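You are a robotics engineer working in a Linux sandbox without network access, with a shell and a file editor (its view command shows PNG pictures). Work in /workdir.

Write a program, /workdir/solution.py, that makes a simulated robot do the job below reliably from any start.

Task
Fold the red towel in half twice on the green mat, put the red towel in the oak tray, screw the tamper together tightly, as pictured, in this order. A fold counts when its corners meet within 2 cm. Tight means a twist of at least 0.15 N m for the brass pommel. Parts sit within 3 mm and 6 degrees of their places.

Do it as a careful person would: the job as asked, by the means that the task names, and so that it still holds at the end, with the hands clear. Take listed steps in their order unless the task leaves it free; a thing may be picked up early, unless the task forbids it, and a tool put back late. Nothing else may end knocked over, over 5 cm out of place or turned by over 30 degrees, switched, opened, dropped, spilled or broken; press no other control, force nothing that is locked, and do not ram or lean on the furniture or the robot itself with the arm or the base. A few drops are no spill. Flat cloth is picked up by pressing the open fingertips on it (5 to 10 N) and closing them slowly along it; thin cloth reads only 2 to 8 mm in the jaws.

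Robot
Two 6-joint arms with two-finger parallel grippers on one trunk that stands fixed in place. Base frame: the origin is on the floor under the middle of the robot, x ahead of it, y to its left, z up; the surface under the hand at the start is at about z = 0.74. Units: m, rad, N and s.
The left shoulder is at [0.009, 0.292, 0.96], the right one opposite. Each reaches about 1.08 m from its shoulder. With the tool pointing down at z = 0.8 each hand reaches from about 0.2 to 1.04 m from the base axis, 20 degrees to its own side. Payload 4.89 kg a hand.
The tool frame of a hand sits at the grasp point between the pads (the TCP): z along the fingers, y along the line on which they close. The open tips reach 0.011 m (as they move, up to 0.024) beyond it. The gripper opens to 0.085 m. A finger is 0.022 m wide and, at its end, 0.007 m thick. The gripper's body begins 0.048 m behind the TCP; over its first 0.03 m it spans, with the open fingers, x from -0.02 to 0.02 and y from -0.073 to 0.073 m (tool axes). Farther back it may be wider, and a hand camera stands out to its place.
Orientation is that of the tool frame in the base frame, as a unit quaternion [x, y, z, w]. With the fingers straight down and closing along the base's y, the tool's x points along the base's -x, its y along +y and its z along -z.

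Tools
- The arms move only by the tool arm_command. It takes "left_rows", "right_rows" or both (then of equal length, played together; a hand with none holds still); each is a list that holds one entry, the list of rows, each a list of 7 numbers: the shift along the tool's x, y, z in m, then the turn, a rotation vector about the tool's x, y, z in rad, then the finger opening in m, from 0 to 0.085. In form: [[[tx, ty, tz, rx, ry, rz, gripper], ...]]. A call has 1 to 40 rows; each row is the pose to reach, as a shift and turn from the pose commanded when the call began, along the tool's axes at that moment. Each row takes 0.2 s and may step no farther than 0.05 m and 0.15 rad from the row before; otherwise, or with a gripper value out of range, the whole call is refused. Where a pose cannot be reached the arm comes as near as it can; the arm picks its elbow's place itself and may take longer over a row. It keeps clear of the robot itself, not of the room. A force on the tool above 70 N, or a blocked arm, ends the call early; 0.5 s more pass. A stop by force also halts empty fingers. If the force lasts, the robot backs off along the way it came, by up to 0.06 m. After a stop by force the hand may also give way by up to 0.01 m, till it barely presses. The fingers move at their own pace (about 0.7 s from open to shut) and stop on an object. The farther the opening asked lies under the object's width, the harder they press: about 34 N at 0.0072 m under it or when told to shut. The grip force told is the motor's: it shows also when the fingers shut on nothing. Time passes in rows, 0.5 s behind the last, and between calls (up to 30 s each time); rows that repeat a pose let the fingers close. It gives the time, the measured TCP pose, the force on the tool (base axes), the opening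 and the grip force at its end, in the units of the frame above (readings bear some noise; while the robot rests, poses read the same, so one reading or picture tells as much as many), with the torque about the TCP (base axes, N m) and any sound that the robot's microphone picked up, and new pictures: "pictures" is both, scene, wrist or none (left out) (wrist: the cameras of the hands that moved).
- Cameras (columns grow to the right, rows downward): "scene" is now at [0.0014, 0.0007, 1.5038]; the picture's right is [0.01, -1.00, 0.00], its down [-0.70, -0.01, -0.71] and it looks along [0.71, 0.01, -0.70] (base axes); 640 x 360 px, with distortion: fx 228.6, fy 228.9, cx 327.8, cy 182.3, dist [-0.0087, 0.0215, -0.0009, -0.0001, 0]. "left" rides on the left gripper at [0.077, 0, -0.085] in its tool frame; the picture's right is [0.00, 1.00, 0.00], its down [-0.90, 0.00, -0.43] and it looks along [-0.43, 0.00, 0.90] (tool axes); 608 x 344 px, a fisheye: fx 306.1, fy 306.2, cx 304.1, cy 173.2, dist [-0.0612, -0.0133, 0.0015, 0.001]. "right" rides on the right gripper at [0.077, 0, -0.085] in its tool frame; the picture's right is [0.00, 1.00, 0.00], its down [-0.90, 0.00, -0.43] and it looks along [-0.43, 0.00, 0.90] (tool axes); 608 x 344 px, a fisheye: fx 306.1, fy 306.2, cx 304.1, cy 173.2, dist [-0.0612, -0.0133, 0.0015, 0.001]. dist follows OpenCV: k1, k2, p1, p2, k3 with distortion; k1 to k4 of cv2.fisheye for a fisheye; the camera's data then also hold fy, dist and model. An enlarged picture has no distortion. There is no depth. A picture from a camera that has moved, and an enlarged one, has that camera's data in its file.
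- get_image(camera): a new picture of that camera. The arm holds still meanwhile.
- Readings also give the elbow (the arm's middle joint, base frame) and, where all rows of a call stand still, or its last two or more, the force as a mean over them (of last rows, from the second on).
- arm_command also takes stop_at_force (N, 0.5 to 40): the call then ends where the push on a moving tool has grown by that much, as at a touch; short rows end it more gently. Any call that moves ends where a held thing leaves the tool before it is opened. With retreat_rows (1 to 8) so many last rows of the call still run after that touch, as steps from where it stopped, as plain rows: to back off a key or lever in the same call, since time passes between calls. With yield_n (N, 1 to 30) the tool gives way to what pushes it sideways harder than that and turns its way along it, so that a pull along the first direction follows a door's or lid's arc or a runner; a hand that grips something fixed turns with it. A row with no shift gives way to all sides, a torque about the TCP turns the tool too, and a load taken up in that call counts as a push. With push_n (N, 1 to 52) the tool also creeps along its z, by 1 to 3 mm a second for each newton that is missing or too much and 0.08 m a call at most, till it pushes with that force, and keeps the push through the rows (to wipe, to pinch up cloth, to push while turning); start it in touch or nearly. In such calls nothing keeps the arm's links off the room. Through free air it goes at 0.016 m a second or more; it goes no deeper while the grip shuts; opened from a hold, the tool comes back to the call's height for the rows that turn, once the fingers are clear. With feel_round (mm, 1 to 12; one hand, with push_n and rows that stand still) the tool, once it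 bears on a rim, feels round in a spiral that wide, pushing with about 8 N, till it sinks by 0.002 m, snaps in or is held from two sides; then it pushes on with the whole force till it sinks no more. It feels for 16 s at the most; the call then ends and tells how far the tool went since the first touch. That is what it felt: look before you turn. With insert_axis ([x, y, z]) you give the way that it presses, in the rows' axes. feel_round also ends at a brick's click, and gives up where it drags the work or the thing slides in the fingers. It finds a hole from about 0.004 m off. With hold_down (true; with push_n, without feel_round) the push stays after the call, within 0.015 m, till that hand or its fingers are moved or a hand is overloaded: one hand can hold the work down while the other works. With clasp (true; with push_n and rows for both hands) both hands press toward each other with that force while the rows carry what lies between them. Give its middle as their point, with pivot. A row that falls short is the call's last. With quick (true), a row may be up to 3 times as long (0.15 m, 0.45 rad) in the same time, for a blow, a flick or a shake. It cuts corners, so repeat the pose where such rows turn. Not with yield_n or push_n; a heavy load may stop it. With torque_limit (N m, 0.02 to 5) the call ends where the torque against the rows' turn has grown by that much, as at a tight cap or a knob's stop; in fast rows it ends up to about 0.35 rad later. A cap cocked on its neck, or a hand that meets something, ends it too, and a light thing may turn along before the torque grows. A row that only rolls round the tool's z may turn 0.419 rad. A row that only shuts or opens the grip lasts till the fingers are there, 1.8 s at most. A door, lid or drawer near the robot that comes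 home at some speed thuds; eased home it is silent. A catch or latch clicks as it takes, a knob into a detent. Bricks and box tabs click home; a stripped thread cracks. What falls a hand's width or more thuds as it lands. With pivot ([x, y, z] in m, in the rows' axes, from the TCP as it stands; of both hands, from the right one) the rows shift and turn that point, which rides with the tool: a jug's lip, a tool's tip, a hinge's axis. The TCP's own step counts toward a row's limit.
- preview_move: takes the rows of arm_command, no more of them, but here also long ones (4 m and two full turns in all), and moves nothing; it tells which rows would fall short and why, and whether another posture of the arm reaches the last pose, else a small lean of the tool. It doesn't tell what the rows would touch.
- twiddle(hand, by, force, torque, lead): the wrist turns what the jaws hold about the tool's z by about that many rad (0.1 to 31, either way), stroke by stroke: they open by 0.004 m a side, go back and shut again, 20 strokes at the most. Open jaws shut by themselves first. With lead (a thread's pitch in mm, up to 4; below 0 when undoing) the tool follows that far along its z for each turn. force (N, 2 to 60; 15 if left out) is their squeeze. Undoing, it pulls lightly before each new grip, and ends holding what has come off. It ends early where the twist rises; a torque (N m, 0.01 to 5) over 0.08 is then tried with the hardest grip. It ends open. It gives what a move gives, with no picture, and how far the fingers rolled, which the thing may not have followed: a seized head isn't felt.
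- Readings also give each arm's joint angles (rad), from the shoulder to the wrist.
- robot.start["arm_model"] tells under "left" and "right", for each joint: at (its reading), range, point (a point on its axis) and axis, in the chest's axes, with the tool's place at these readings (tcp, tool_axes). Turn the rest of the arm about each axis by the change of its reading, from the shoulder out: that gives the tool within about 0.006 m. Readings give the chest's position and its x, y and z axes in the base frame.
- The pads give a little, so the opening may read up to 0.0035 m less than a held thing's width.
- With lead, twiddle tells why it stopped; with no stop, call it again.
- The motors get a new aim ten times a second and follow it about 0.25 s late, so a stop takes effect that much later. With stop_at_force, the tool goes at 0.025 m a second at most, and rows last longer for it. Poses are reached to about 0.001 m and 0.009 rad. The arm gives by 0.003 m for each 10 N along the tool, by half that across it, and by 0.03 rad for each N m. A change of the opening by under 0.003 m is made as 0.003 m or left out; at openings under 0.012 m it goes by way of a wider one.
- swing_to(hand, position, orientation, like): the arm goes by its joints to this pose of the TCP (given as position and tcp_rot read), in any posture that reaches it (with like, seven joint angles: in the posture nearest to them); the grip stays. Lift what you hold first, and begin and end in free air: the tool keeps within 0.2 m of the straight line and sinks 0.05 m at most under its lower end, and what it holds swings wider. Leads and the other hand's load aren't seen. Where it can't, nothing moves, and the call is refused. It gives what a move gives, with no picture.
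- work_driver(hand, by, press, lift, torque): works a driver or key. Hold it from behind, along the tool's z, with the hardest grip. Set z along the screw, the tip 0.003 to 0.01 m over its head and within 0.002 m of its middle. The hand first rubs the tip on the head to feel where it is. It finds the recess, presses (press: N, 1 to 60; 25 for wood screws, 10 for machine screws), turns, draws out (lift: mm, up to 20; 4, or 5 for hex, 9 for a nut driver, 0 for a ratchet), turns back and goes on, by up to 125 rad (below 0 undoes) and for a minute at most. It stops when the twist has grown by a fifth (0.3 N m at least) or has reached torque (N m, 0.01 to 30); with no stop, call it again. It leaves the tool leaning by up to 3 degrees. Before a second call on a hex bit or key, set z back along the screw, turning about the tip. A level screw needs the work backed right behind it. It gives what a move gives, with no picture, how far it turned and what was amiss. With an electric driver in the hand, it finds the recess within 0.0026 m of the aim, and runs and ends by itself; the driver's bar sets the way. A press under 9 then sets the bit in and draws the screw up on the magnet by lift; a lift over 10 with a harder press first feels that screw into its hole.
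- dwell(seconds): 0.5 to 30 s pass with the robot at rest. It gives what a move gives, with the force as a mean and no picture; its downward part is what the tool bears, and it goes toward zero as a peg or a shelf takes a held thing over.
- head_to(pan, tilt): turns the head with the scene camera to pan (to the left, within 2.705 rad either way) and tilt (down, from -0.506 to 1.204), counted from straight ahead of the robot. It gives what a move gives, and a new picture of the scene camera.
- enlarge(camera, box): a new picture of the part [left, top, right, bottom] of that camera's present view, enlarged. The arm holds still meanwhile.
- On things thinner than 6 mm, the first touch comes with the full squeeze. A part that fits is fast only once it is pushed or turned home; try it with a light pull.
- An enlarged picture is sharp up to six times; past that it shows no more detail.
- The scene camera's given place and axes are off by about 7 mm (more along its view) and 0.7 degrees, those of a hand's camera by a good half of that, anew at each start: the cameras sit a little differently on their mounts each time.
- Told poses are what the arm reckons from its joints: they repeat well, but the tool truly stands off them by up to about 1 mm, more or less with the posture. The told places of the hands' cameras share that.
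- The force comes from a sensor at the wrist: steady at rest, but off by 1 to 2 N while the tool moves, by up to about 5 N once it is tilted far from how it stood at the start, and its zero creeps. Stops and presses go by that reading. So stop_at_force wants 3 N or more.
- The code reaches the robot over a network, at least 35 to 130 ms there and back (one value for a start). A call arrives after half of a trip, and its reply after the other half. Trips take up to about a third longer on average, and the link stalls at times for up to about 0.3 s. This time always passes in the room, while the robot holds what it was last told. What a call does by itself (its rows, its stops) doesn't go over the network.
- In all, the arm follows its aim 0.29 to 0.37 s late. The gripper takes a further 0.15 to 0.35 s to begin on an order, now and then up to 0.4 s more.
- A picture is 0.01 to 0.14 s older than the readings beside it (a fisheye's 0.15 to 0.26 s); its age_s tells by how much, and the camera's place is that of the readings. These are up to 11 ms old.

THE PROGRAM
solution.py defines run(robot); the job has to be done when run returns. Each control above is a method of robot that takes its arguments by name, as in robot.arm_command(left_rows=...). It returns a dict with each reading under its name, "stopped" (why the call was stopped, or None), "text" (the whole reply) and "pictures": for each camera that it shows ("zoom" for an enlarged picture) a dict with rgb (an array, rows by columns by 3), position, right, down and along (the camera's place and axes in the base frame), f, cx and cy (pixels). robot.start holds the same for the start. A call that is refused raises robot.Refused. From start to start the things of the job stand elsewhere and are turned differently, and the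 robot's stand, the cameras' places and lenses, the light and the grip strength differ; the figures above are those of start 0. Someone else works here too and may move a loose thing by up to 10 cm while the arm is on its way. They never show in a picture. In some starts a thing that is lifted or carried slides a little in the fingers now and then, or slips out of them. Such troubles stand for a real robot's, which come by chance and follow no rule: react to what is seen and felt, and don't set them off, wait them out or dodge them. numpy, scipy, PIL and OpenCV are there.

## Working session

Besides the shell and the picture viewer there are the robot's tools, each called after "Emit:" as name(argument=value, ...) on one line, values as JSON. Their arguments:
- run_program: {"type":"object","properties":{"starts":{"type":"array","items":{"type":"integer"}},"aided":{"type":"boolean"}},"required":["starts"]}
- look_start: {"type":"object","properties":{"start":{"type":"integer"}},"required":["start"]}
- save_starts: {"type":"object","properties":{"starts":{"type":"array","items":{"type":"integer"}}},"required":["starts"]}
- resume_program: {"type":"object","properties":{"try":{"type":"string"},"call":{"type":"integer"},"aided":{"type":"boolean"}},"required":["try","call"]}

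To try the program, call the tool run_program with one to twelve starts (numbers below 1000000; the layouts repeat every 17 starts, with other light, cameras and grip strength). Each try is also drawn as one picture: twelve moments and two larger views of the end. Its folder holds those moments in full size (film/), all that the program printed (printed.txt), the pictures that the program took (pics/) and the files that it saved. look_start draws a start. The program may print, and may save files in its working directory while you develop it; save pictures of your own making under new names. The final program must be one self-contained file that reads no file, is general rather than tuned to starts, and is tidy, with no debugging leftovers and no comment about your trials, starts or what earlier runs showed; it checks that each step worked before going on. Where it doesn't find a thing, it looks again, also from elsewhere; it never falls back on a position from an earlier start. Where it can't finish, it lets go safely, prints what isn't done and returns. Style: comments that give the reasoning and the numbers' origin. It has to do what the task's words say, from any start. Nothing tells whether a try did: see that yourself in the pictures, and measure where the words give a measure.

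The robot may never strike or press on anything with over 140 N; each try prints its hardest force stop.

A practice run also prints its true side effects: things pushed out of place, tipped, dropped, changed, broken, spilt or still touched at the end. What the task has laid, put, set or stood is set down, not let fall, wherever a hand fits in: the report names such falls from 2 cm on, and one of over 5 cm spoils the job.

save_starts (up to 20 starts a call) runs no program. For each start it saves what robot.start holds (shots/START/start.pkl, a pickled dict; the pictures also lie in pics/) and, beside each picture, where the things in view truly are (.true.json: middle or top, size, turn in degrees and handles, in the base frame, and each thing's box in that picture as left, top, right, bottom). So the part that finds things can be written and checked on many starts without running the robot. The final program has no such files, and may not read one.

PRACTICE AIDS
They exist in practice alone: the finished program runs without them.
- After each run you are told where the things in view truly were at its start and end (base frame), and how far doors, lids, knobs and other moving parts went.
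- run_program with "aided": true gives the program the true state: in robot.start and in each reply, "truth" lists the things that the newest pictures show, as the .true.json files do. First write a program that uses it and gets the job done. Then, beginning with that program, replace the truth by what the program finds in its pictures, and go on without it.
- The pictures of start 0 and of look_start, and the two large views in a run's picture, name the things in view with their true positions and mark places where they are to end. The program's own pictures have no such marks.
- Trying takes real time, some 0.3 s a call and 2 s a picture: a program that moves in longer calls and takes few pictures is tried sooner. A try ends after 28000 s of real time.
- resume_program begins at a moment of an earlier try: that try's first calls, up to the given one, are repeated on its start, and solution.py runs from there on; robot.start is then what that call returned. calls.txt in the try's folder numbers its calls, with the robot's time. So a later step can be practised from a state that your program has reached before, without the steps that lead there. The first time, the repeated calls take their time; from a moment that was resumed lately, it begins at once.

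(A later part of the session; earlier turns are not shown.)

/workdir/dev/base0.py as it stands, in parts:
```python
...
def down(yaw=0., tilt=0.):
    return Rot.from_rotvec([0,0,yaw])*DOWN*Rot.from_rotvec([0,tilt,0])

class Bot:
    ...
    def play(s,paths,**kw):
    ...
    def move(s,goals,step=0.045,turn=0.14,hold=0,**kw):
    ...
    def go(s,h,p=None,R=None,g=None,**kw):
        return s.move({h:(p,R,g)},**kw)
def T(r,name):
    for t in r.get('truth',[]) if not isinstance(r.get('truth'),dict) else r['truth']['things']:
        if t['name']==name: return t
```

View /workdir/m.png

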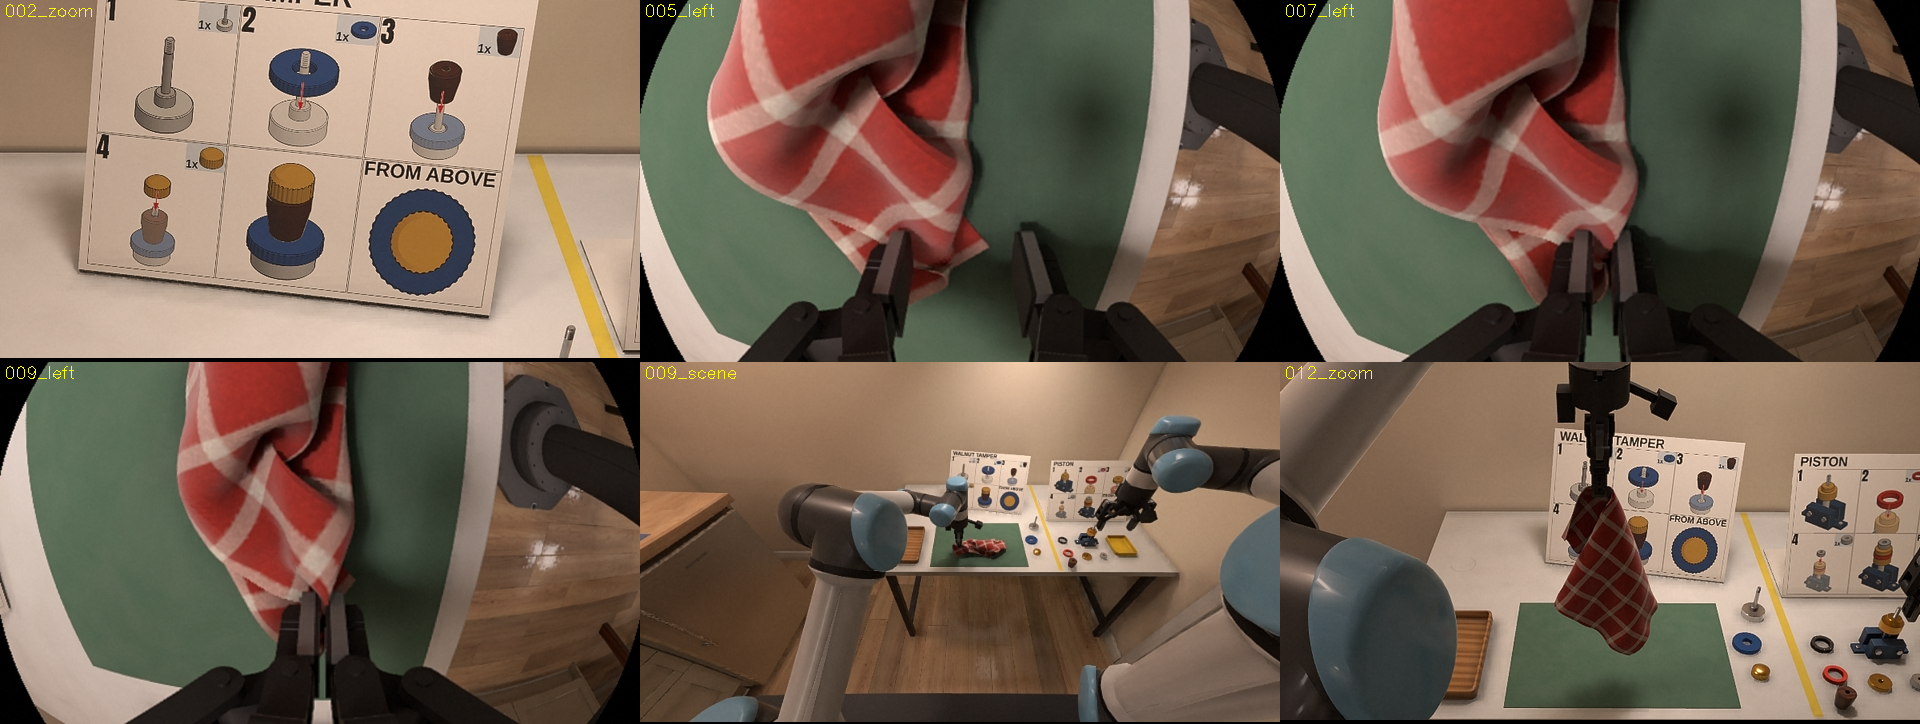

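```bash
cd /workdir; which gcc g++ cc clang tcc rustc; python3 -c "import numba" ; python3 -c "import torch"; python3 -c "import sklearn"; python3 -c "import matplotlib"; cat > dev/vis0.py <<'EOF'
def project(pic,P):
    P=np.asarray(P,float); d=P-pic['position']
    x,y,z=d@pic['right'],d@pic['down'],d@pic['along']
    k=pic.get('dist')
    if pic.get('model')=='fisheye':
        r=np.hypot(x,y)+1e-12; t=np.arctan2(r,z)
        s=t*(1+k[0]*t**2+k[1]*t**4+k[2]*t**6+k[3]*t**8)/r
        u,v=x*s,y*s
    else:
        u,v=x/z,y/z
        if k is not None:
            r2=u*u+v*v; s=1+k[0]*r2+k[1]*r2**2+k[4]*r2**3
            u,v=u*s+2*k[2]*u*v+k[3]*(r2+2*u*u),v*s+k[2]*(r2+2*v*v)+2*k[3]*u*v
    return np.stack([pic['f']*u+pic['cx'],pic.get('fy',pic['f'])*v+pic['cy']],-1)
def ortho(pic,x0,x1,y0,y1,z,res=0.001):
    X,Y=np.meshgrid(np.arange(x1,x0,-res),np.arange(y1,y0,-res),indexing='ij')
    uv=project(pic,np.stack([X,Y,np.full_like(X,z)],-1)).astype(np.float32)
    return cv2.remap(pic['rgb'],uv[...,0],uv[...,1],cv2.INTER_LINEAR)
EOF
cat dev/base0.py dev/vis0.py > solution.py; cat >> solution.py <<'EOF'
def run(robot):
    b=Bot(robot)
    st=robot.start
    def tw(tag='',r=None):
        r=r or b.last
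        t=T(r,'red towel'); print(tag,round(time.time()-t0),r.get('clock'),t and (t['own_corners'],t['lies_open'],t['top_z']))
        if 'clock' in r: print('     ',*[(r[h+'_position'],r[h+'_wrist_force'],r[h+'_width']) for h in('left','right')],r['stopped'])
        return t
    t0=time.time()
    t=tw(); C=np.array(t['own_corners']); cen=np.array(t['centre']); mat=np.array(T(st,'green mat')['top'])
    r=b.move({'left':([cen[0]-0.02,cen[1]+0.02,0.93],down(),0.035),'right':([0.65,-0.35,0.95],down(np.pi/2),0.035)},hold=1,pictures='wrist')
    pic=r['pictures']['left']
    x0,x1,y0,y1=mat[0]-.15,mat[0]+.15,mat[1]-.21,mat[1]+.21
    o=ortho(pic,x0,x1,y0,y1,0.744).astype(int)
    m=(o[...,0]>o[...,1]+3)
    ii,jj=np.nonzero(m); P=np.c_[x1-ii*.001,y1-jj*.001]
    def inward(c):
        q=P[np.linalg.norm(P-c[:2],axis=1)<0.025]; d=q.mean(0)-c[:2]; return d/np.linalg.norm(d)
    def pinch(h,c):
        d=inward(c); yaw=np.arctan2(d[1],d[0])-np.pi/2
        pref=-np.pi/2 if h=='left' else np.pi/2
        yaw=(yaw-pref*0.5+np.pi/2)%np.pi-np.pi/2+pref*0.5
        g=c[:2]+d*0.010
        print(h,'dir',d,'yaw',yaw)
        b.go(h,[*g,0.82],down(yaw),0.035)
        b.go(h,[*g,0.772],pictures='wrist')
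        b.go(h,[*g,0.755],stop_at_force=4); tw('touch')
        p=b.p[h];R=b.R[h]
        b.play({h:[(p,R,w) for w in np.linspace(0.035,0,6)]+[(p,R,0)]*2},push_n=6); tw('shut')
        b.g[h]=0
        b.go(h,[*g,0.79],R,hold=1,pictures='wrist'); tw('up')
    b.go('left',[cen[0]-0.02,cen[1]+0.2,0.90])
    pinch('right',C[0]); pinch('left',C[3])
    y=mat[1]; x=mat[0]
    b.move({'left':([x,y+0.08,1.10],down(-np.pi/2),0),'right':([x,y-0.08,1.10],down(np.pi/2),0)},step=0.03,hold=1); tw('lifted')
    r=b.move({'left':([x,y+0.16,1.10],None,0),'right':([x,y-0.16,1.10],None,0)},step=0.004,stop_at_force=3); tw('taut')
    robot.enlarge(camera='scene',box=[250,60,410,210])
    dl=b.p['left'][1]-0.004; dr=b.p['right'][1]+0.004
    def both(x,z,**kw): return b.move({'left':([x,dl,z],None,None),'right':([x,dr,z],None,None)},**kw)
    both(x+0.08,1.05,step=0.03); tw('far')
    both(x-0.14,0.78,step=0.02); tw('laid')
    b.move({'left':(None,None,0.04),'right':(None,None,0.04)},hold=2)
    both(x-0.14,0.85)
    r=b.move({'left':([x-0.02,y+0.0,0.97],down(),0.085),'right':([0.65,-0.35,0.95],down(np.pi/2),0.035)},hold=1,pictures='wrist'); tw('end')
EOF
```

```text
which: no gcc in (/usr/local/sbin:/usr/local/bin:/usr/sbin:/usr/bin:/sbin:/bin)
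which: no g++ in (/usr/local/sbin:/usr/local/bin:/usr/sbin:/usr/bin:/sbin:/bin)
which: no cc in (/usr/local/sbin:/usr/local/bin:/usr/sbin:/usr/bin:/sbin:/bin)
which: no clang in (/usr/local/sbin:/usr/local/bin:/usr/sbin:/usr/bin:/sbin:/bin)
which: no tcc in (/usr/local/sbin:/usr/local/bin:/usr/sbin:/usr/bin:/sbin:/bin)
which: no rustc in (/usr/local/sbin:/usr/local/bin:/usr/sbin:/usr/bin:/sbin:/bin)
Traceback (most recent call last):
  File "<string>", line 1, in <module>
    import numba
ModuleNotFoundError: No module named 'numba'
Traceback (most recent call last):
  File "<string>", line 1, in <module>
    import torch
ModuleNotFoundError: No module named 'torch'
Traceback (most recent call last):
  File "<string>", line 1, in <module>
    import sklearn
ModuleNotFoundError: No module named 'sklearn'
Traceback (most recent call last):
  File "<string>", line 1, in <module>
    import matplotlib
ModuleNotFoundError: No module named 'matplotlib'
```

Emit:
run_program(starts=[2,4,7,11], aided=true)

```text
start 2: the program ran to its end; ended at 52 s after 20 calls; force stops 0; side effects: none; picture: runs/004_start2/film.png
truly, at the start (base frame, m): red towel middle [0.862, 0.061, 0.762], its own corners [[0.81, 0.041, 0.744], [0.916, -0.017, 0.745], [0.929, 0.005, 0.747], [0.796, 0.152, 0.743]], 20% lying open; green mat top [0.845, 0.005, 0.742], turned -90.0 degrees; towel tray top [0.814, 0.347, 0.746], turned -93.0 degrees; tamping disc middle [0.955, -0.303, 0.777], turned 157.0 degrees; blue levelling collar middle [0.877, -0.252, 0.745], turned -93.0 degrees; walnut tamper grip middle [0.72, -0.26, 0.758], turned -9.0 degrees; brass pommel middle [0.784, -0.312, 0.749], turned 55.0 degrees; oak tray middle [0.814, 0.347, 0.754], turned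 -93.0 degrees; new seal middle [0.775, -0.403, 0.745], turned -90.0 degrees; brass crown disc middle [0.755, -0.481, 0.745], turned -90.0 degrees; cracked seal middle [0.86, -0.403, 0.745], turned -90.0 degrees; knurled nut middle [0.755, -0.553, 0.748], turned -90.0 degrees
truly, at the end (base frame, m): red towel middle [0.776, 0.143, 0.759], its own corners [[0.798, 0.129, 0.759], [0.887, 0.158, 0.743], [0.799, 0.148, 0.743], [0.726, 0.183, 0.743]], 34% lying open; green mat top [0.845, 0.005, 0.742], turned -90.0 degrees; towel tray top [0.814, 0.347, 0.746], turned -93.0 degrees; tamping disc middle [0.955, -0.303, 0.777], turned 157.0 degrees; blue levelling collar middle [0.877, -0.252, 0.745], turned -93.0 degrees; walnut tamper grip middle [0.72, -0.26, 0.758], turned -9.0 degrees; brass pommel middle [0.784, -0.312, 0.749], turned 55.0 degrees; new seal middle [0.775, -0.403, 0.745], turned -90.0 degrees; brass crown disc middle [0.755, -0.481, 0.745], turned -90.0 degrees; knurled nut middle [0.755, -0.553, 0.748], turned -90.0 degrees; cracked seal middle [0.86, -0.403, 0.745], turned -90.0 degrees; oak tray middle [0.814, 0.347, 0.754], turned -93.0 degrees; yellow tray middle [0.82, -0.66, 0.751], turned -90.0 degrees
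, [0.923, 0.009, 0.782], [0.796, 0.152, 0.743]], 0.21, 0.783)
      ([0.842, 0.2607, 0.8999], [-0.4, -0.3, -0.3], 0.0352) ([0.8201, 0.0374, 0.7695], [1.2, -1.5, 5.6], 0.0) None
up 45 15.2 ([[0.81, 0.027, 0.743], [0.913, -0.025, 0.75], [0.928, 0.011, 0.772], [0.796, 0.152, 0.743]], 0.21, 0.78)
      ([0.8421, 0.2607, 0.8998], [-0.3, 0.1, -0.1], 0.0352) ([0.8186, 0.0375, 0.7868], [0.0, -0.2, -0.5], 0.0) None
left dir [ 0.96354877 -0.26753276] yaw -1.8416278647470237
touch 65 21.2 ([[0.81, 0.027, 0.743], [0.913, -0.025, 0.75], [0.928, 0.012, 0.77], [0.796, 0.152, 0.743]], 0.2, 0.781)
      ([0.806, 0.1488, 0.7687], [0.1, 0.7, 1.1], 0.0352) ([0.8186, 0.0376, 0.7869], [-0.1, -0.2, -0.2], 0.0) stopped in row 1 (left hand): the force on the tool changed by as much as was asked; the commanded pose now lies on the row's line, as far along as the tool got
shut 93 29.6 ([[0.81, 0.027, 0.743], [0.913, -0.025, 0.75], [0.93, 0.027, 0.774], [0.796, 0.152, 0.743]], 0.2, 0.782)
      ([0.8064, 0.1488, 0.7693], [1.0, 0.4, 6.8], 0.006) ([0.8185, 0.0376, 0.787], [0.1, -0.6, -0.1], 0.0) None
up 102 31.4 ([[0.81, 0.027, 0.743], [0.913, -0.025, 0.75], [0.931, 0.027, 0.774], [0.796, 0.152, 0.744]], 0.21, 0.782)
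      ([0.8046, 0.1498, 0.7864], [-0.4, 0.1, -0.4], 0.0024) ([0.8186, 0.0375, 0.7869], [-0.4, -0.2, -0.3], 0.0) None
lifted 115 34.6 ([[0.785, 0.053, 0.797], [0.836, 0.08, 0.76], [0.83, 0.127, 0.861], [0.824, 0.16, 0.972]], 0.12, 1.064)
      ([0.8414, 0.0921, 1.07], [0.1, 0.2, -0.8], 0.0024) ([0.8405, -0.0586, 1.0454], [-0.2, -0.3, 0.0], 0.0) None
taut 133 39.4 ([[0.791, 0.138, 0.797], [0.848, 0.154, 0.76], [0.836, 0.198, 0.859], [0.824, 0.237, 0.97]], 0.13, 1.065)
      ([0.8447, 0.172, 1.0703], [0.4, 0.4, -0.5], 0.0024) ([0.8354, -0.1389, 1.045], [-0.4, 0.4, 0.3], 0.0) None
far 137 40.6 ([[0.834, 0.127, 0.772], [0.891, 0.159, 0.743], [0.87, 0.198, 0.836], [0.865, 0.236, 0.947]], 0.13, 1.042)
      ([0.88, 0.1692, 1.0473], [0.3, -0.3, -0.2], 0.0024) ([0.8755, -0.1389, 1.02], [-0.2, -0.2, 0.3], 0.0) None
laid 153 45.0 ([[0.795, 0.13, 0.76], [0.887, 0.158, 0.743], [0.799, 0.148, 0.743], [0.726, 0.183, 0.743]], 0.33, 0.799)
      ([0.6584, 0.1737, 0.7782], [0.5, -0.1, 0.4], 0.0024) ([0.6554, -0.1238, 0.749], [-0.2, -0.7, -0.1], 0.0) None
end 167 51.5 ([[0.798, 0.129, 0.759], [0.887, 0.158, 0.743], [0.799, 0.148, 0.743], [0.726, 0.183, 0.743]], 0.34, 0.799)
      ([0.7749, 0.0151, 0.9687], [-0.1, 0.7, -0.7], 0.0848) ([0.5892, -0.3205, 0.9183], [0.4, 0.2, -0.2], 0.0348) None

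start 4: the program ran to its end; ended at 43 s after 20 calls; force stops 0; side effects: bar towel on the floor; picture: runs/004_start4/film.png
truly, at the start (base frame, m): red towel middle [0.814, 0.034, 0.758], its own corners [[0.756, 0.031, 0.743], [0.75, -0.1, 0.745], [0.862, -0.028, 0.743], [0.876, 0.157, 0.743]], 29% lying open; green mat top [0.795, -0.045, 0.742], turned -90.0 degrees; towel tray top [0.862, 0.291, 0.746], turned -89.0 degrees; tamping disc middle [0.944, -0.343, 0.777], turned -36.0 degrees; blue levelling collar middle [0.841, -0.289, 0.745], turned -2.0 degrees; walnut tamper grip middle [0.728, -0.295, 0.758], turned -98.0 degrees; brass pommel middle [0.728, -0.355, 0.749], turned 122.0 degrees; new seal middle [0.725, -0.453, 0.745], turned -90.0 degrees; brass crown disc middle [0.705, -0.531, 0.745], turned -90.0 degrees; knurled nut middle [0.705, -0.603, 0.748], turned -90.0 degrees; cracked seal middle [0.81, -0.453, 0.745], turned -90.0 degrees
truly, at the end (base frame, m): red towel middle [0.645, -0.002, 0.01], its own corners [[0.506, 0.134, 0.001], [0.661, -0.127, 0.034], [0.719, 0.043, 0.001], [0.747, 0.113, 0.001]], 57% lying open; green mat top [0.795, -0.045, 0.742], turned -90.0 degrees; towel tray top [0.862, 0.291, 0.746], turned -89.0 degrees; tamping disc middle [0.944, -0.343, 0.777], turned -36.0 degrees; blue levelling collar middle [0.841, -0.289, 0.745], turned -2.0 degrees; walnut tamper grip middle [0.728, -0.295, 0.758], turned -98.0 degrees; brass pommel middle [0.728, -0.355, 0.749], turned 122.0 degrees; new seal middle [0.725, -0.453, 0.745], turned -90.0 degrees; brass crown disc middle [0.705, -0.531, 0.745], turned -90.0 degrees; cracked seal middle [0.81, -0.453, 0.745], turned -90.0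 degrees; knurled nut middle [0.705, -0.603, 0.748], turned -90.0 degrees; oak tray middle [0.862, 0.291, 0.754], turned -89.0 degrees
028, 0.743], [0.754, -0.097, 0.745], [0.852, -0.014, 0.766], [0.876, 0.157, 0.743]], 0.31, 0.791)
      ([0.7941, 0.234, 0.8998], [0.7, -0.5, 1.3], 0.0349) ([0.7625, 0.0268, 0.7861], [-0.1, -0.4, 0.3], 0.002) None
left dir [-0.31514794 -0.94904256] yaw -0.32061252855076106
touch 55 20.0 ([[0.756, 0.028, 0.743], [0.754, -0.097, 0.745], [0.853, -0.014, 0.766], [0.877, 0.157, 0.743]], 0.31, 0.791)
      ([0.8728, 0.1473, 0.7666], [0.5, 0.6, 3.4], 0.0349) ([0.7629, 0.0269, 0.7865], [0.1, -0.4, 0.3], 0.002) stopped in row 1 (left hand): the force on the tool changed by as much as was asked; the commanded pose now lies on the row's line, as far along as the tool got
shut 67 23.7 ([[0.756, 0.029, 0.743], [0.756, -0.097, 0.745], [0.856, -0.008, 0.764], [0.876, 0.157, 0.743]], 0.3, 0.791)
      ([0.8728, 0.1469, 0.7672], [-0.8, -1.7, 5.6], 0.0024) ([0.7628, 0.0269, 0.7867], [-0.1, -0.5, 0.3], 0.002) None
up 73 24.9 ([[0.756, 0.029, 0.743], [0.756, -0.097, 0.745], [0.856, -0.008, 0.762], [0.89, 0.169, 0.752]], 0.31, 0.796)
      ([0.8725, 0.1477, 0.7878], [0.5, 0.1, -0.2], 0.0024) ([0.7629, 0.027, 0.7865], [0.3, -0.4, 0.3], 0.002) None
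lifted 88 28.2 ([[0.828, 0.051, 0.865], [0.783, -0.156, 0.926], [0.809, -0.118, 0.983], [0.83, 0.031, 1.081]], 0.15, 1.09)
      ([0.7956, 0.0332, 1.0976], [0.6, 0.7, 0.9], 0.0024) ([0.7922, -0.1226, 1.0976], [-0.2, -0.3, -0.1], 0.002) None
taut 97 30.7 ([[0.789, 0.067, 0.866], [0.784, -0.183, 0.924], [0.803, -0.136, 0.984], [0.832, 0.057, 1.082]], 0.16, 1.089)
      ([0.7964, 0.0612, 1.0971], [0.6, -1.1, 0.8], 0.0024) ([0.7924, -0.1502, 1.0971], [0.0, 1.5, 0.0], 0.002) stopped in row 10 (left hand): the force on the tool changed by as much as was asked; the commanded pose now lies on the row's line, as far along as the tool got
far 104 32.0 ([[0.841, 0.068, 0.85], [0.827, -0.187, 0.902], [0.843, -0.127, 0.96], [0.857, 0.056, 1.067]], 0.17, 1.073)
      ([0.8211, 0.0605, 1.0821], [0.9, -1.2, 0.9], 0.0024) ([0.8335, -0.1481, 1.0734], [-0.3, 1.7, 0.4], 0.002) None
laid 122 36.4 ([[0.746, 0.067, 0.749], [0.682, -0.196, 0.758], [0.682, -0.137, 0.755], [0.639, 0.039, 0.794]], 0.39, 0.801)
      ([0.6017, 0.0598, 0.8107], [0.3, -2.6, 1.6], 0.0024) ([0.6129, -0.1506, 0.8046], [-0.2, 1.6, 0.1], 0.002) None
end 143 42.8 ([[0.506, 0.134, 0.001], [0.661, -0.127, 0.034], [0.719, 0.043, 0.001], [0.747, 0.113, 0.001]], 0.57, 0.051)
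      ([0.7203, -0.0415, 1.0015], [0.2, 1.1, 0.8], 0.0853) ([0.6087, -0.3541, 0.9752], [0.0, 0.1, -0.3], 0.0349) None

start 7: the program ran to its end; ended at 47 s after 20 calls; force stops 0; side effects: none; picture: runs/004_start7/film.png
truly, at the start (base frame, m): red towel middle [0.746, 0.007, 0.762], its own corners [[0.693, -0.021, 0.743], [0.791, -0.085, 0.749], [0.799, -0.05, 0.743], [0.687, 0.12, 0.744]], 22% lying open; green mat top [0.745, 0.005, 0.742], turned -90.0 degrees; towel tray top [0.707, 0.329, 0.746], turned -93.0 degrees; tamping disc middle [0.657, -0.235, 0.777], turned -125.0 degrees; blue levelling collar middle [0.998, -0.165, 0.745], turned 75.0 degrees; walnut tamper grip middle [0.841, -0.295, 0.758], turned 47.0 degrees; brass pommel middle [0.597, -0.343, 0.749], turned -39.0 degrees; new seal middle [0.675, -0.403, 0.745], turned -90.0 degrees; cracked seal middle [0.76, -0.403, 0.745], turned -90.0 degrees; brass crown disc middle [0.655, -0.481, 0.745], turned -90.0 degrees; knurled nut middle [0.655, -0.553, 0.748], turned -90.0 degrees; oak tray middle [0.707, 0.329, 0.754], turned -93.0 degrees; yellow tray middle [0.72, -0.66, 0.751], turned -90.0 degrees
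truly, at the end (base frame, m): red towel middle [0.651, -0.01, 0.753], its own corners [[0.772, 0.067, 0.754], [0.674, -0.173, 0.76], [0.717, -0.083, 0.749], [0.625, 0.192, 0.749]], 48% lying open; green mat top [0.745, 0.005, 0.742], turned -90.0 degrees; towel tray top [0.707, 0.329, 0.746], turned -93.0 degrees; tamping disc middle [0.657, -0.235, 0.777], turned -125.0 degrees; blue levelling collar middle [0.998, -0.165, 0.745], turned 75.0 degrees; walnut tamper grip middle [0.841, -0.295, 0.758], turned 47.0 degrees; brass pommel middle [0.597, -0.343, 0.749], turned -39.0 degrees; new seal middle [0.675, -0.403, 0.745], turned -90.0 degrees; cracked seal middle [0.76, -0.403, 0.745], turned -90.0 degrees; brass crown disc middle [0.655, -0.481, 0.745], turned -90.0 degrees; knurled nut middle [0.655, -0.553, 0.748], turned -90.0 degrees; leaflet middle [1.059, 0.101, 0.873], turned -89.0 degrees; yellow tray middle [0.72, -0.66, 0.751], turned -90.0 degrees; oak tray middle [0.707, 0.329, 0.754], turned -93.0 degrees; leaflet middle [1.009, -0.57, 0.873], turned -90.0 degrees
92, -0.024, 0.743], [0.764, -0.11, 0.758], [0.799, -0.047, 0.754], [0.687, 0.12, 0.743]], 0.21, 0.788)
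      ([0.7259, 0.207, 0.9004], [0.2, -0.2, -0.4], 0.0348) ([0.702, -0.0211, 0.7867], [0.4, 0.0, -0.3], 0.002) None
left dir [ 0.98177625 -0.1900405 ] yaw -1.7619997248532877
touch 76 22.5 ([[0.692, -0.024, 0.743], [0.764, -0.11, 0.758], [0.788, -0.044, 0.743], [0.687, 0.12, 0.743]], 0.21, 0.79)
      ([0.6972, 0.1179, 0.7677], [-0.5, 0.7, 1.9], 0.0348) ([0.702, -0.0211, 0.7867], [0.5, -0.1, -0.2], 0.002) stopped in row 1 (left hand): the force on the tool changed by as much as was asked; the commanded pose now lies on the row's line, as far along as the tool got
shut 89 26.1 ([[0.692, -0.024, 0.743], [0.764, -0.11, 0.758], [0.787, -0.043, 0.743], [0.687, 0.12, 0.743]], 0.21, 0.79)
      ([0.6974, 0.1177, 0.7683], [0.2, 0.5, 6.0], 0.0016) ([0.702, -0.0212, 0.7868], [0.3, 0.1, -0.1], 0.002) None
up 95 27.3 ([[0.692, -0.024, 0.743], [0.764, -0.11, 0.757], [0.785, -0.04, 0.743], [0.674, 0.123, 0.745]], 0.22, 0.789)
      ([0.6961, 0.1185, 0.7874], [0.0, 0.3, -0.5], 0.0016) ([0.7021, -0.0211, 0.7866], [0.5, 0.0, -0.4], 0.002) None
lifted 111 30.7 ([[0.755, 0.074, 0.835], [0.736, -0.125, 0.973], [0.763, -0.062, 0.958], [0.7, 0.122, 1.044]], 0.21, 1.084)
      ([0.7449, 0.0859, 1.0968], [-0.2, 0.1, -0.1], 0.0016) ([0.7456, -0.0759, 1.0959], [0.0, 0.1, -0.5], 0.002) None
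taut 123 33.8 ([[0.75, 0.065, 0.848], [0.746, -0.16, 0.967], [0.776, -0.082, 0.955], [0.723, 0.188, 1.037]], 0.18, 1.08)
      ([0.7451, 0.1262, 1.0967], [0.2, -0.9, -0.2], 0.0016) ([0.7456, -0.1165, 1.0954], [0.2, 1.0, -0.6], 0.002) stopped in row 13 (right hand): the force on the tool changed by as much as was asked; the commanded pose now lies on the row's line, as far along as the tool got
far 132 35.6 ([[0.82, 0.068, 0.797], [0.823, -0.156, 0.922], [0.842, -0.083, 0.905], [0.804, 0.186, 0.992]], 0.16, 1.034)
      ([0.8246, 0.1223, 1.0501], [-0.2, -0.1, 0.0], 0.0016) ([0.8254, -0.1129, 1.05], [0.0, 0.7, -0.7], 0.002) None
laid 149 39.9 ([[0.772, 0.067, 0.754], [0.676, -0.16, 0.761], [0.717, -0.082, 0.748], [0.627, 0.192, 0.745]], 0.47, 0.789)
      ([0.6059, 0.1228, 0.78], [0.3, -0.4, 0.8], 0.0016) ([0.6054, -0.1124, 0.7807], [0.1, 1.0, 0.8], 0.002) None
end 162 46.5 ([[0.772, 0.067, 0.754], [0.674, -0.173, 0.76], [0.717, -0.083, 0.749], [0.625, 0.192, 0.749]], 0.48, 0.786)
      ([0.7249, 0.0048, 0.9691], [0.1, 0.3, 0.0], 0.0848) ([0.6496, -0.3498, 0.9505], [0.0, -0.1, -0.1], 0.0352) None

start 11: the program ran to its end; ended at 51 s after 20 calls; force stops 0; side effects: none; picture: runs/004_start11/film.png
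truly, at the start (base frame, m): red towel middle [0.776, -0.03, 0.76], its own corners [[0.72, -0.046, 0.743], [0.806, -0.128, 0.749], [0.827, -0.101, 0.743], [0.73, 0.079, 0.743]], 22% lying open; green mat top [0.795, -0.045, 0.742], turned -90.0 degrees; towel tray top [0.856, 0.287, 0.746], turned -92.0 degrees; tamping disc middle [0.894, -0.356, 0.777], turned -170.0 degrees; blue levelling collar middle [0.952, -0.129, 0.747], turned 16.0 degrees; walnut tamper grip middle [0.786, -0.31, 0.758], turned -46.0 degrees; brass pommel middle [0.683, -0.333, 0.749], turned 114.0 degrees; new seal middle [0.725, -0.453, 0.745], turned -90.0 degrees; cracked seal middle [0.81, -0.453, 0.745], turned -90.0 degrees; brass crown disc middle [0.705, -0.531, 0.745], turned -90.0 degrees; oak tray middle [0.856, 0.287, 0.754], turned -92.0 degrees; knurled nut middle [0.705, -0.603, 0.748], turned -90.0 degrees
truly, at the end (base frame, m): red towel middle [0.764, 0.076, 0.761], its own corners [[0.849, 0.123, 0.745], [0.792, 0.034, 0.743], [0.808, 0.141, 0.743], [0.685, 0.177, 0.744]], 29% lying open; green mat top [0.795, -0.045, 0.742], turned -90.0 degrees; towel tray top [0.856, 0.287, 0.746], turned -92.0 degrees; tamping disc middle [0.894, -0.356, 0.777], turned -170.0 degrees; blue levelling collar middle [0.952, -0.129, 0.747], turned 16.0 degrees; walnut tamper grip middle [0.786, -0.31, 0.758], turned -46.0 degrees; brass pommel middle [0.683, -0.333, 0.749], turned 114.0 degrees; new seal middle [0.725, -0.453, 0.745], turned -90.0 degrees; brass crown disc middle [0.705, -0.531, 0.745], turned -90.0 degrees; cracked seal middle [0.81, -0.453, 0.745], turned -90.0 degrees; knurled nut middle [0.705, -0.603, 0.748], turned -90.0 degrees; leaflet middle [1.119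, -0.146, 0.873], turned -94.0 degrees; oak tray middle [0.856, 0.287, 0.754], turned -92.0 degrees; yellow tray middle [0.77, -0.71, 0.751], turned -90.0 degrees
, 0.759], [0.73, 0.079, 0.743]], 0.21, 0.796)
      ([0.7557, 0.1695, 0.9005], [-0.2, 0.4, -0.3], 0.0352) ([0.7308, -0.0461, 0.7714], [1.7, 0.9, 5.7], 0.0) None
up 40 14.8 ([[0.721, -0.047, 0.743], [0.783, -0.139, 0.753], [0.81, -0.107, 0.75], [0.73, 0.079, 0.743]], 0.22, 0.784)
      ([0.7558, 0.1694, 0.9004], [-0.5, 0.4, 0.0], 0.0352) ([0.7297, -0.0472, 0.7873], [0.0, 0.3, 0.3], 0.0) None
left dir [0.99999928 0.00119875] yaw -1.5695975740725168
touch 64 20.4 ([[0.721, -0.047, 0.743], [0.783, -0.139, 0.753], [0.81, -0.107, 0.749], [0.73, 0.079, 0.743]], 0.22, 0.784)
      ([0.7404, 0.0781, 0.7682], [-0.4, 0.0, 1.9], 0.0352) ([0.7297, -0.0472, 0.7873], [0.1, 0.0, 0.1], 0.0) stopped in row 1 (left hand): the force on the tool changed by as much as was asked; the commanded pose now lies on the row's line, as far along as the tool got
shut 106 28.9 ([[0.721, -0.047, 0.743], [0.783, -0.138, 0.754], [0.811, -0.105, 0.748], [0.73, 0.079, 0.743]], 0.22, 0.784)
      ([0.7407, 0.0781, 0.769], [1.6, -1.0, 5.9], 0.0083) ([0.7296, -0.0472, 0.7874], [0.2, 0.2, -0.2], 0.0) None
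up 114 30.7 ([[0.721, -0.047, 0.743], [0.784, -0.138, 0.754], [0.812, -0.104, 0.748], [0.729, 0.08, 0.743]], 0.22, 0.783)
      ([0.7392, 0.079, 0.7871], [0.0, 0.3, -0.8], 0.0019) ([0.7297, -0.0472, 0.7873], [0.2, 0.1, 0.3], 0.0) None
lifted 127 33.9 ([[0.82, 0.021, 0.822], [0.767, -0.041, 0.757], [0.817, 0.044, 0.85], [0.779, 0.107, 1.01]], 0.16, 1.081)
      ([0.7951, 0.035, 1.0964], [-1.1, 0.4, -0.3], 0.0019) ([0.7955, -0.1262, 1.097], [0.4, 0.1, 0.6], 0.0) None
taut 143 38.8 ([[0.82, 0.106, 0.822], [0.774, 0.043, 0.756], [0.818, 0.129, 0.851], [0.794, 0.188, 1.008]], 0.16, 1.081)
      ([0.7955, 0.1155, 1.0966], [-0.4, 0.0, -1.1], 0.0019) ([0.7958, -0.2057, 1.0972], [0.5, -0.3, 0.1], 0.0) None
far 150 40.4 ([[0.88, 0.099, 0.782], [0.792, 0.034, 0.743], [0.876, 0.123, 0.81], [0.84, 0.185, 0.97]], 0.15, 1.041)
      ([0.8569, 0.1129, 1.0566], [-0.7, 0.6, -0.4], 0.0019) ([0.8758, -0.2015, 1.0471], [-0.2, 0.2, 0.4], 0.0) None
laid 164 44.8 ([[0.849, 0.124, 0.748], [0.792, 0.034, 0.743], [0.808, 0.141, 0.743], [0.685, 0.176, 0.744]], 0.28, 0.797)
      ([0.6362, 0.1128, 0.7875], [-0.3, 0.3, 0.1], 0.0019) ([0.6551, -0.2017, 0.7779], [0.5, -0.3, 0.1], 0.0) None
end 176 51.2 ([[0.849, 0.123, 0.745], [0.792, 0.034, 0.743], [0.808, 0.141, 0.743], [0.685, 0.177, 0.744]], 0.29, 0.797)
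      ([0.7558, -0.0435, 0.9772], [-0.7, 0.5, -0.1], 0.0851) ([0.6512, -0.3508, 0.9474], [0.6, -0.6, 0.2], 0.0347) None
```

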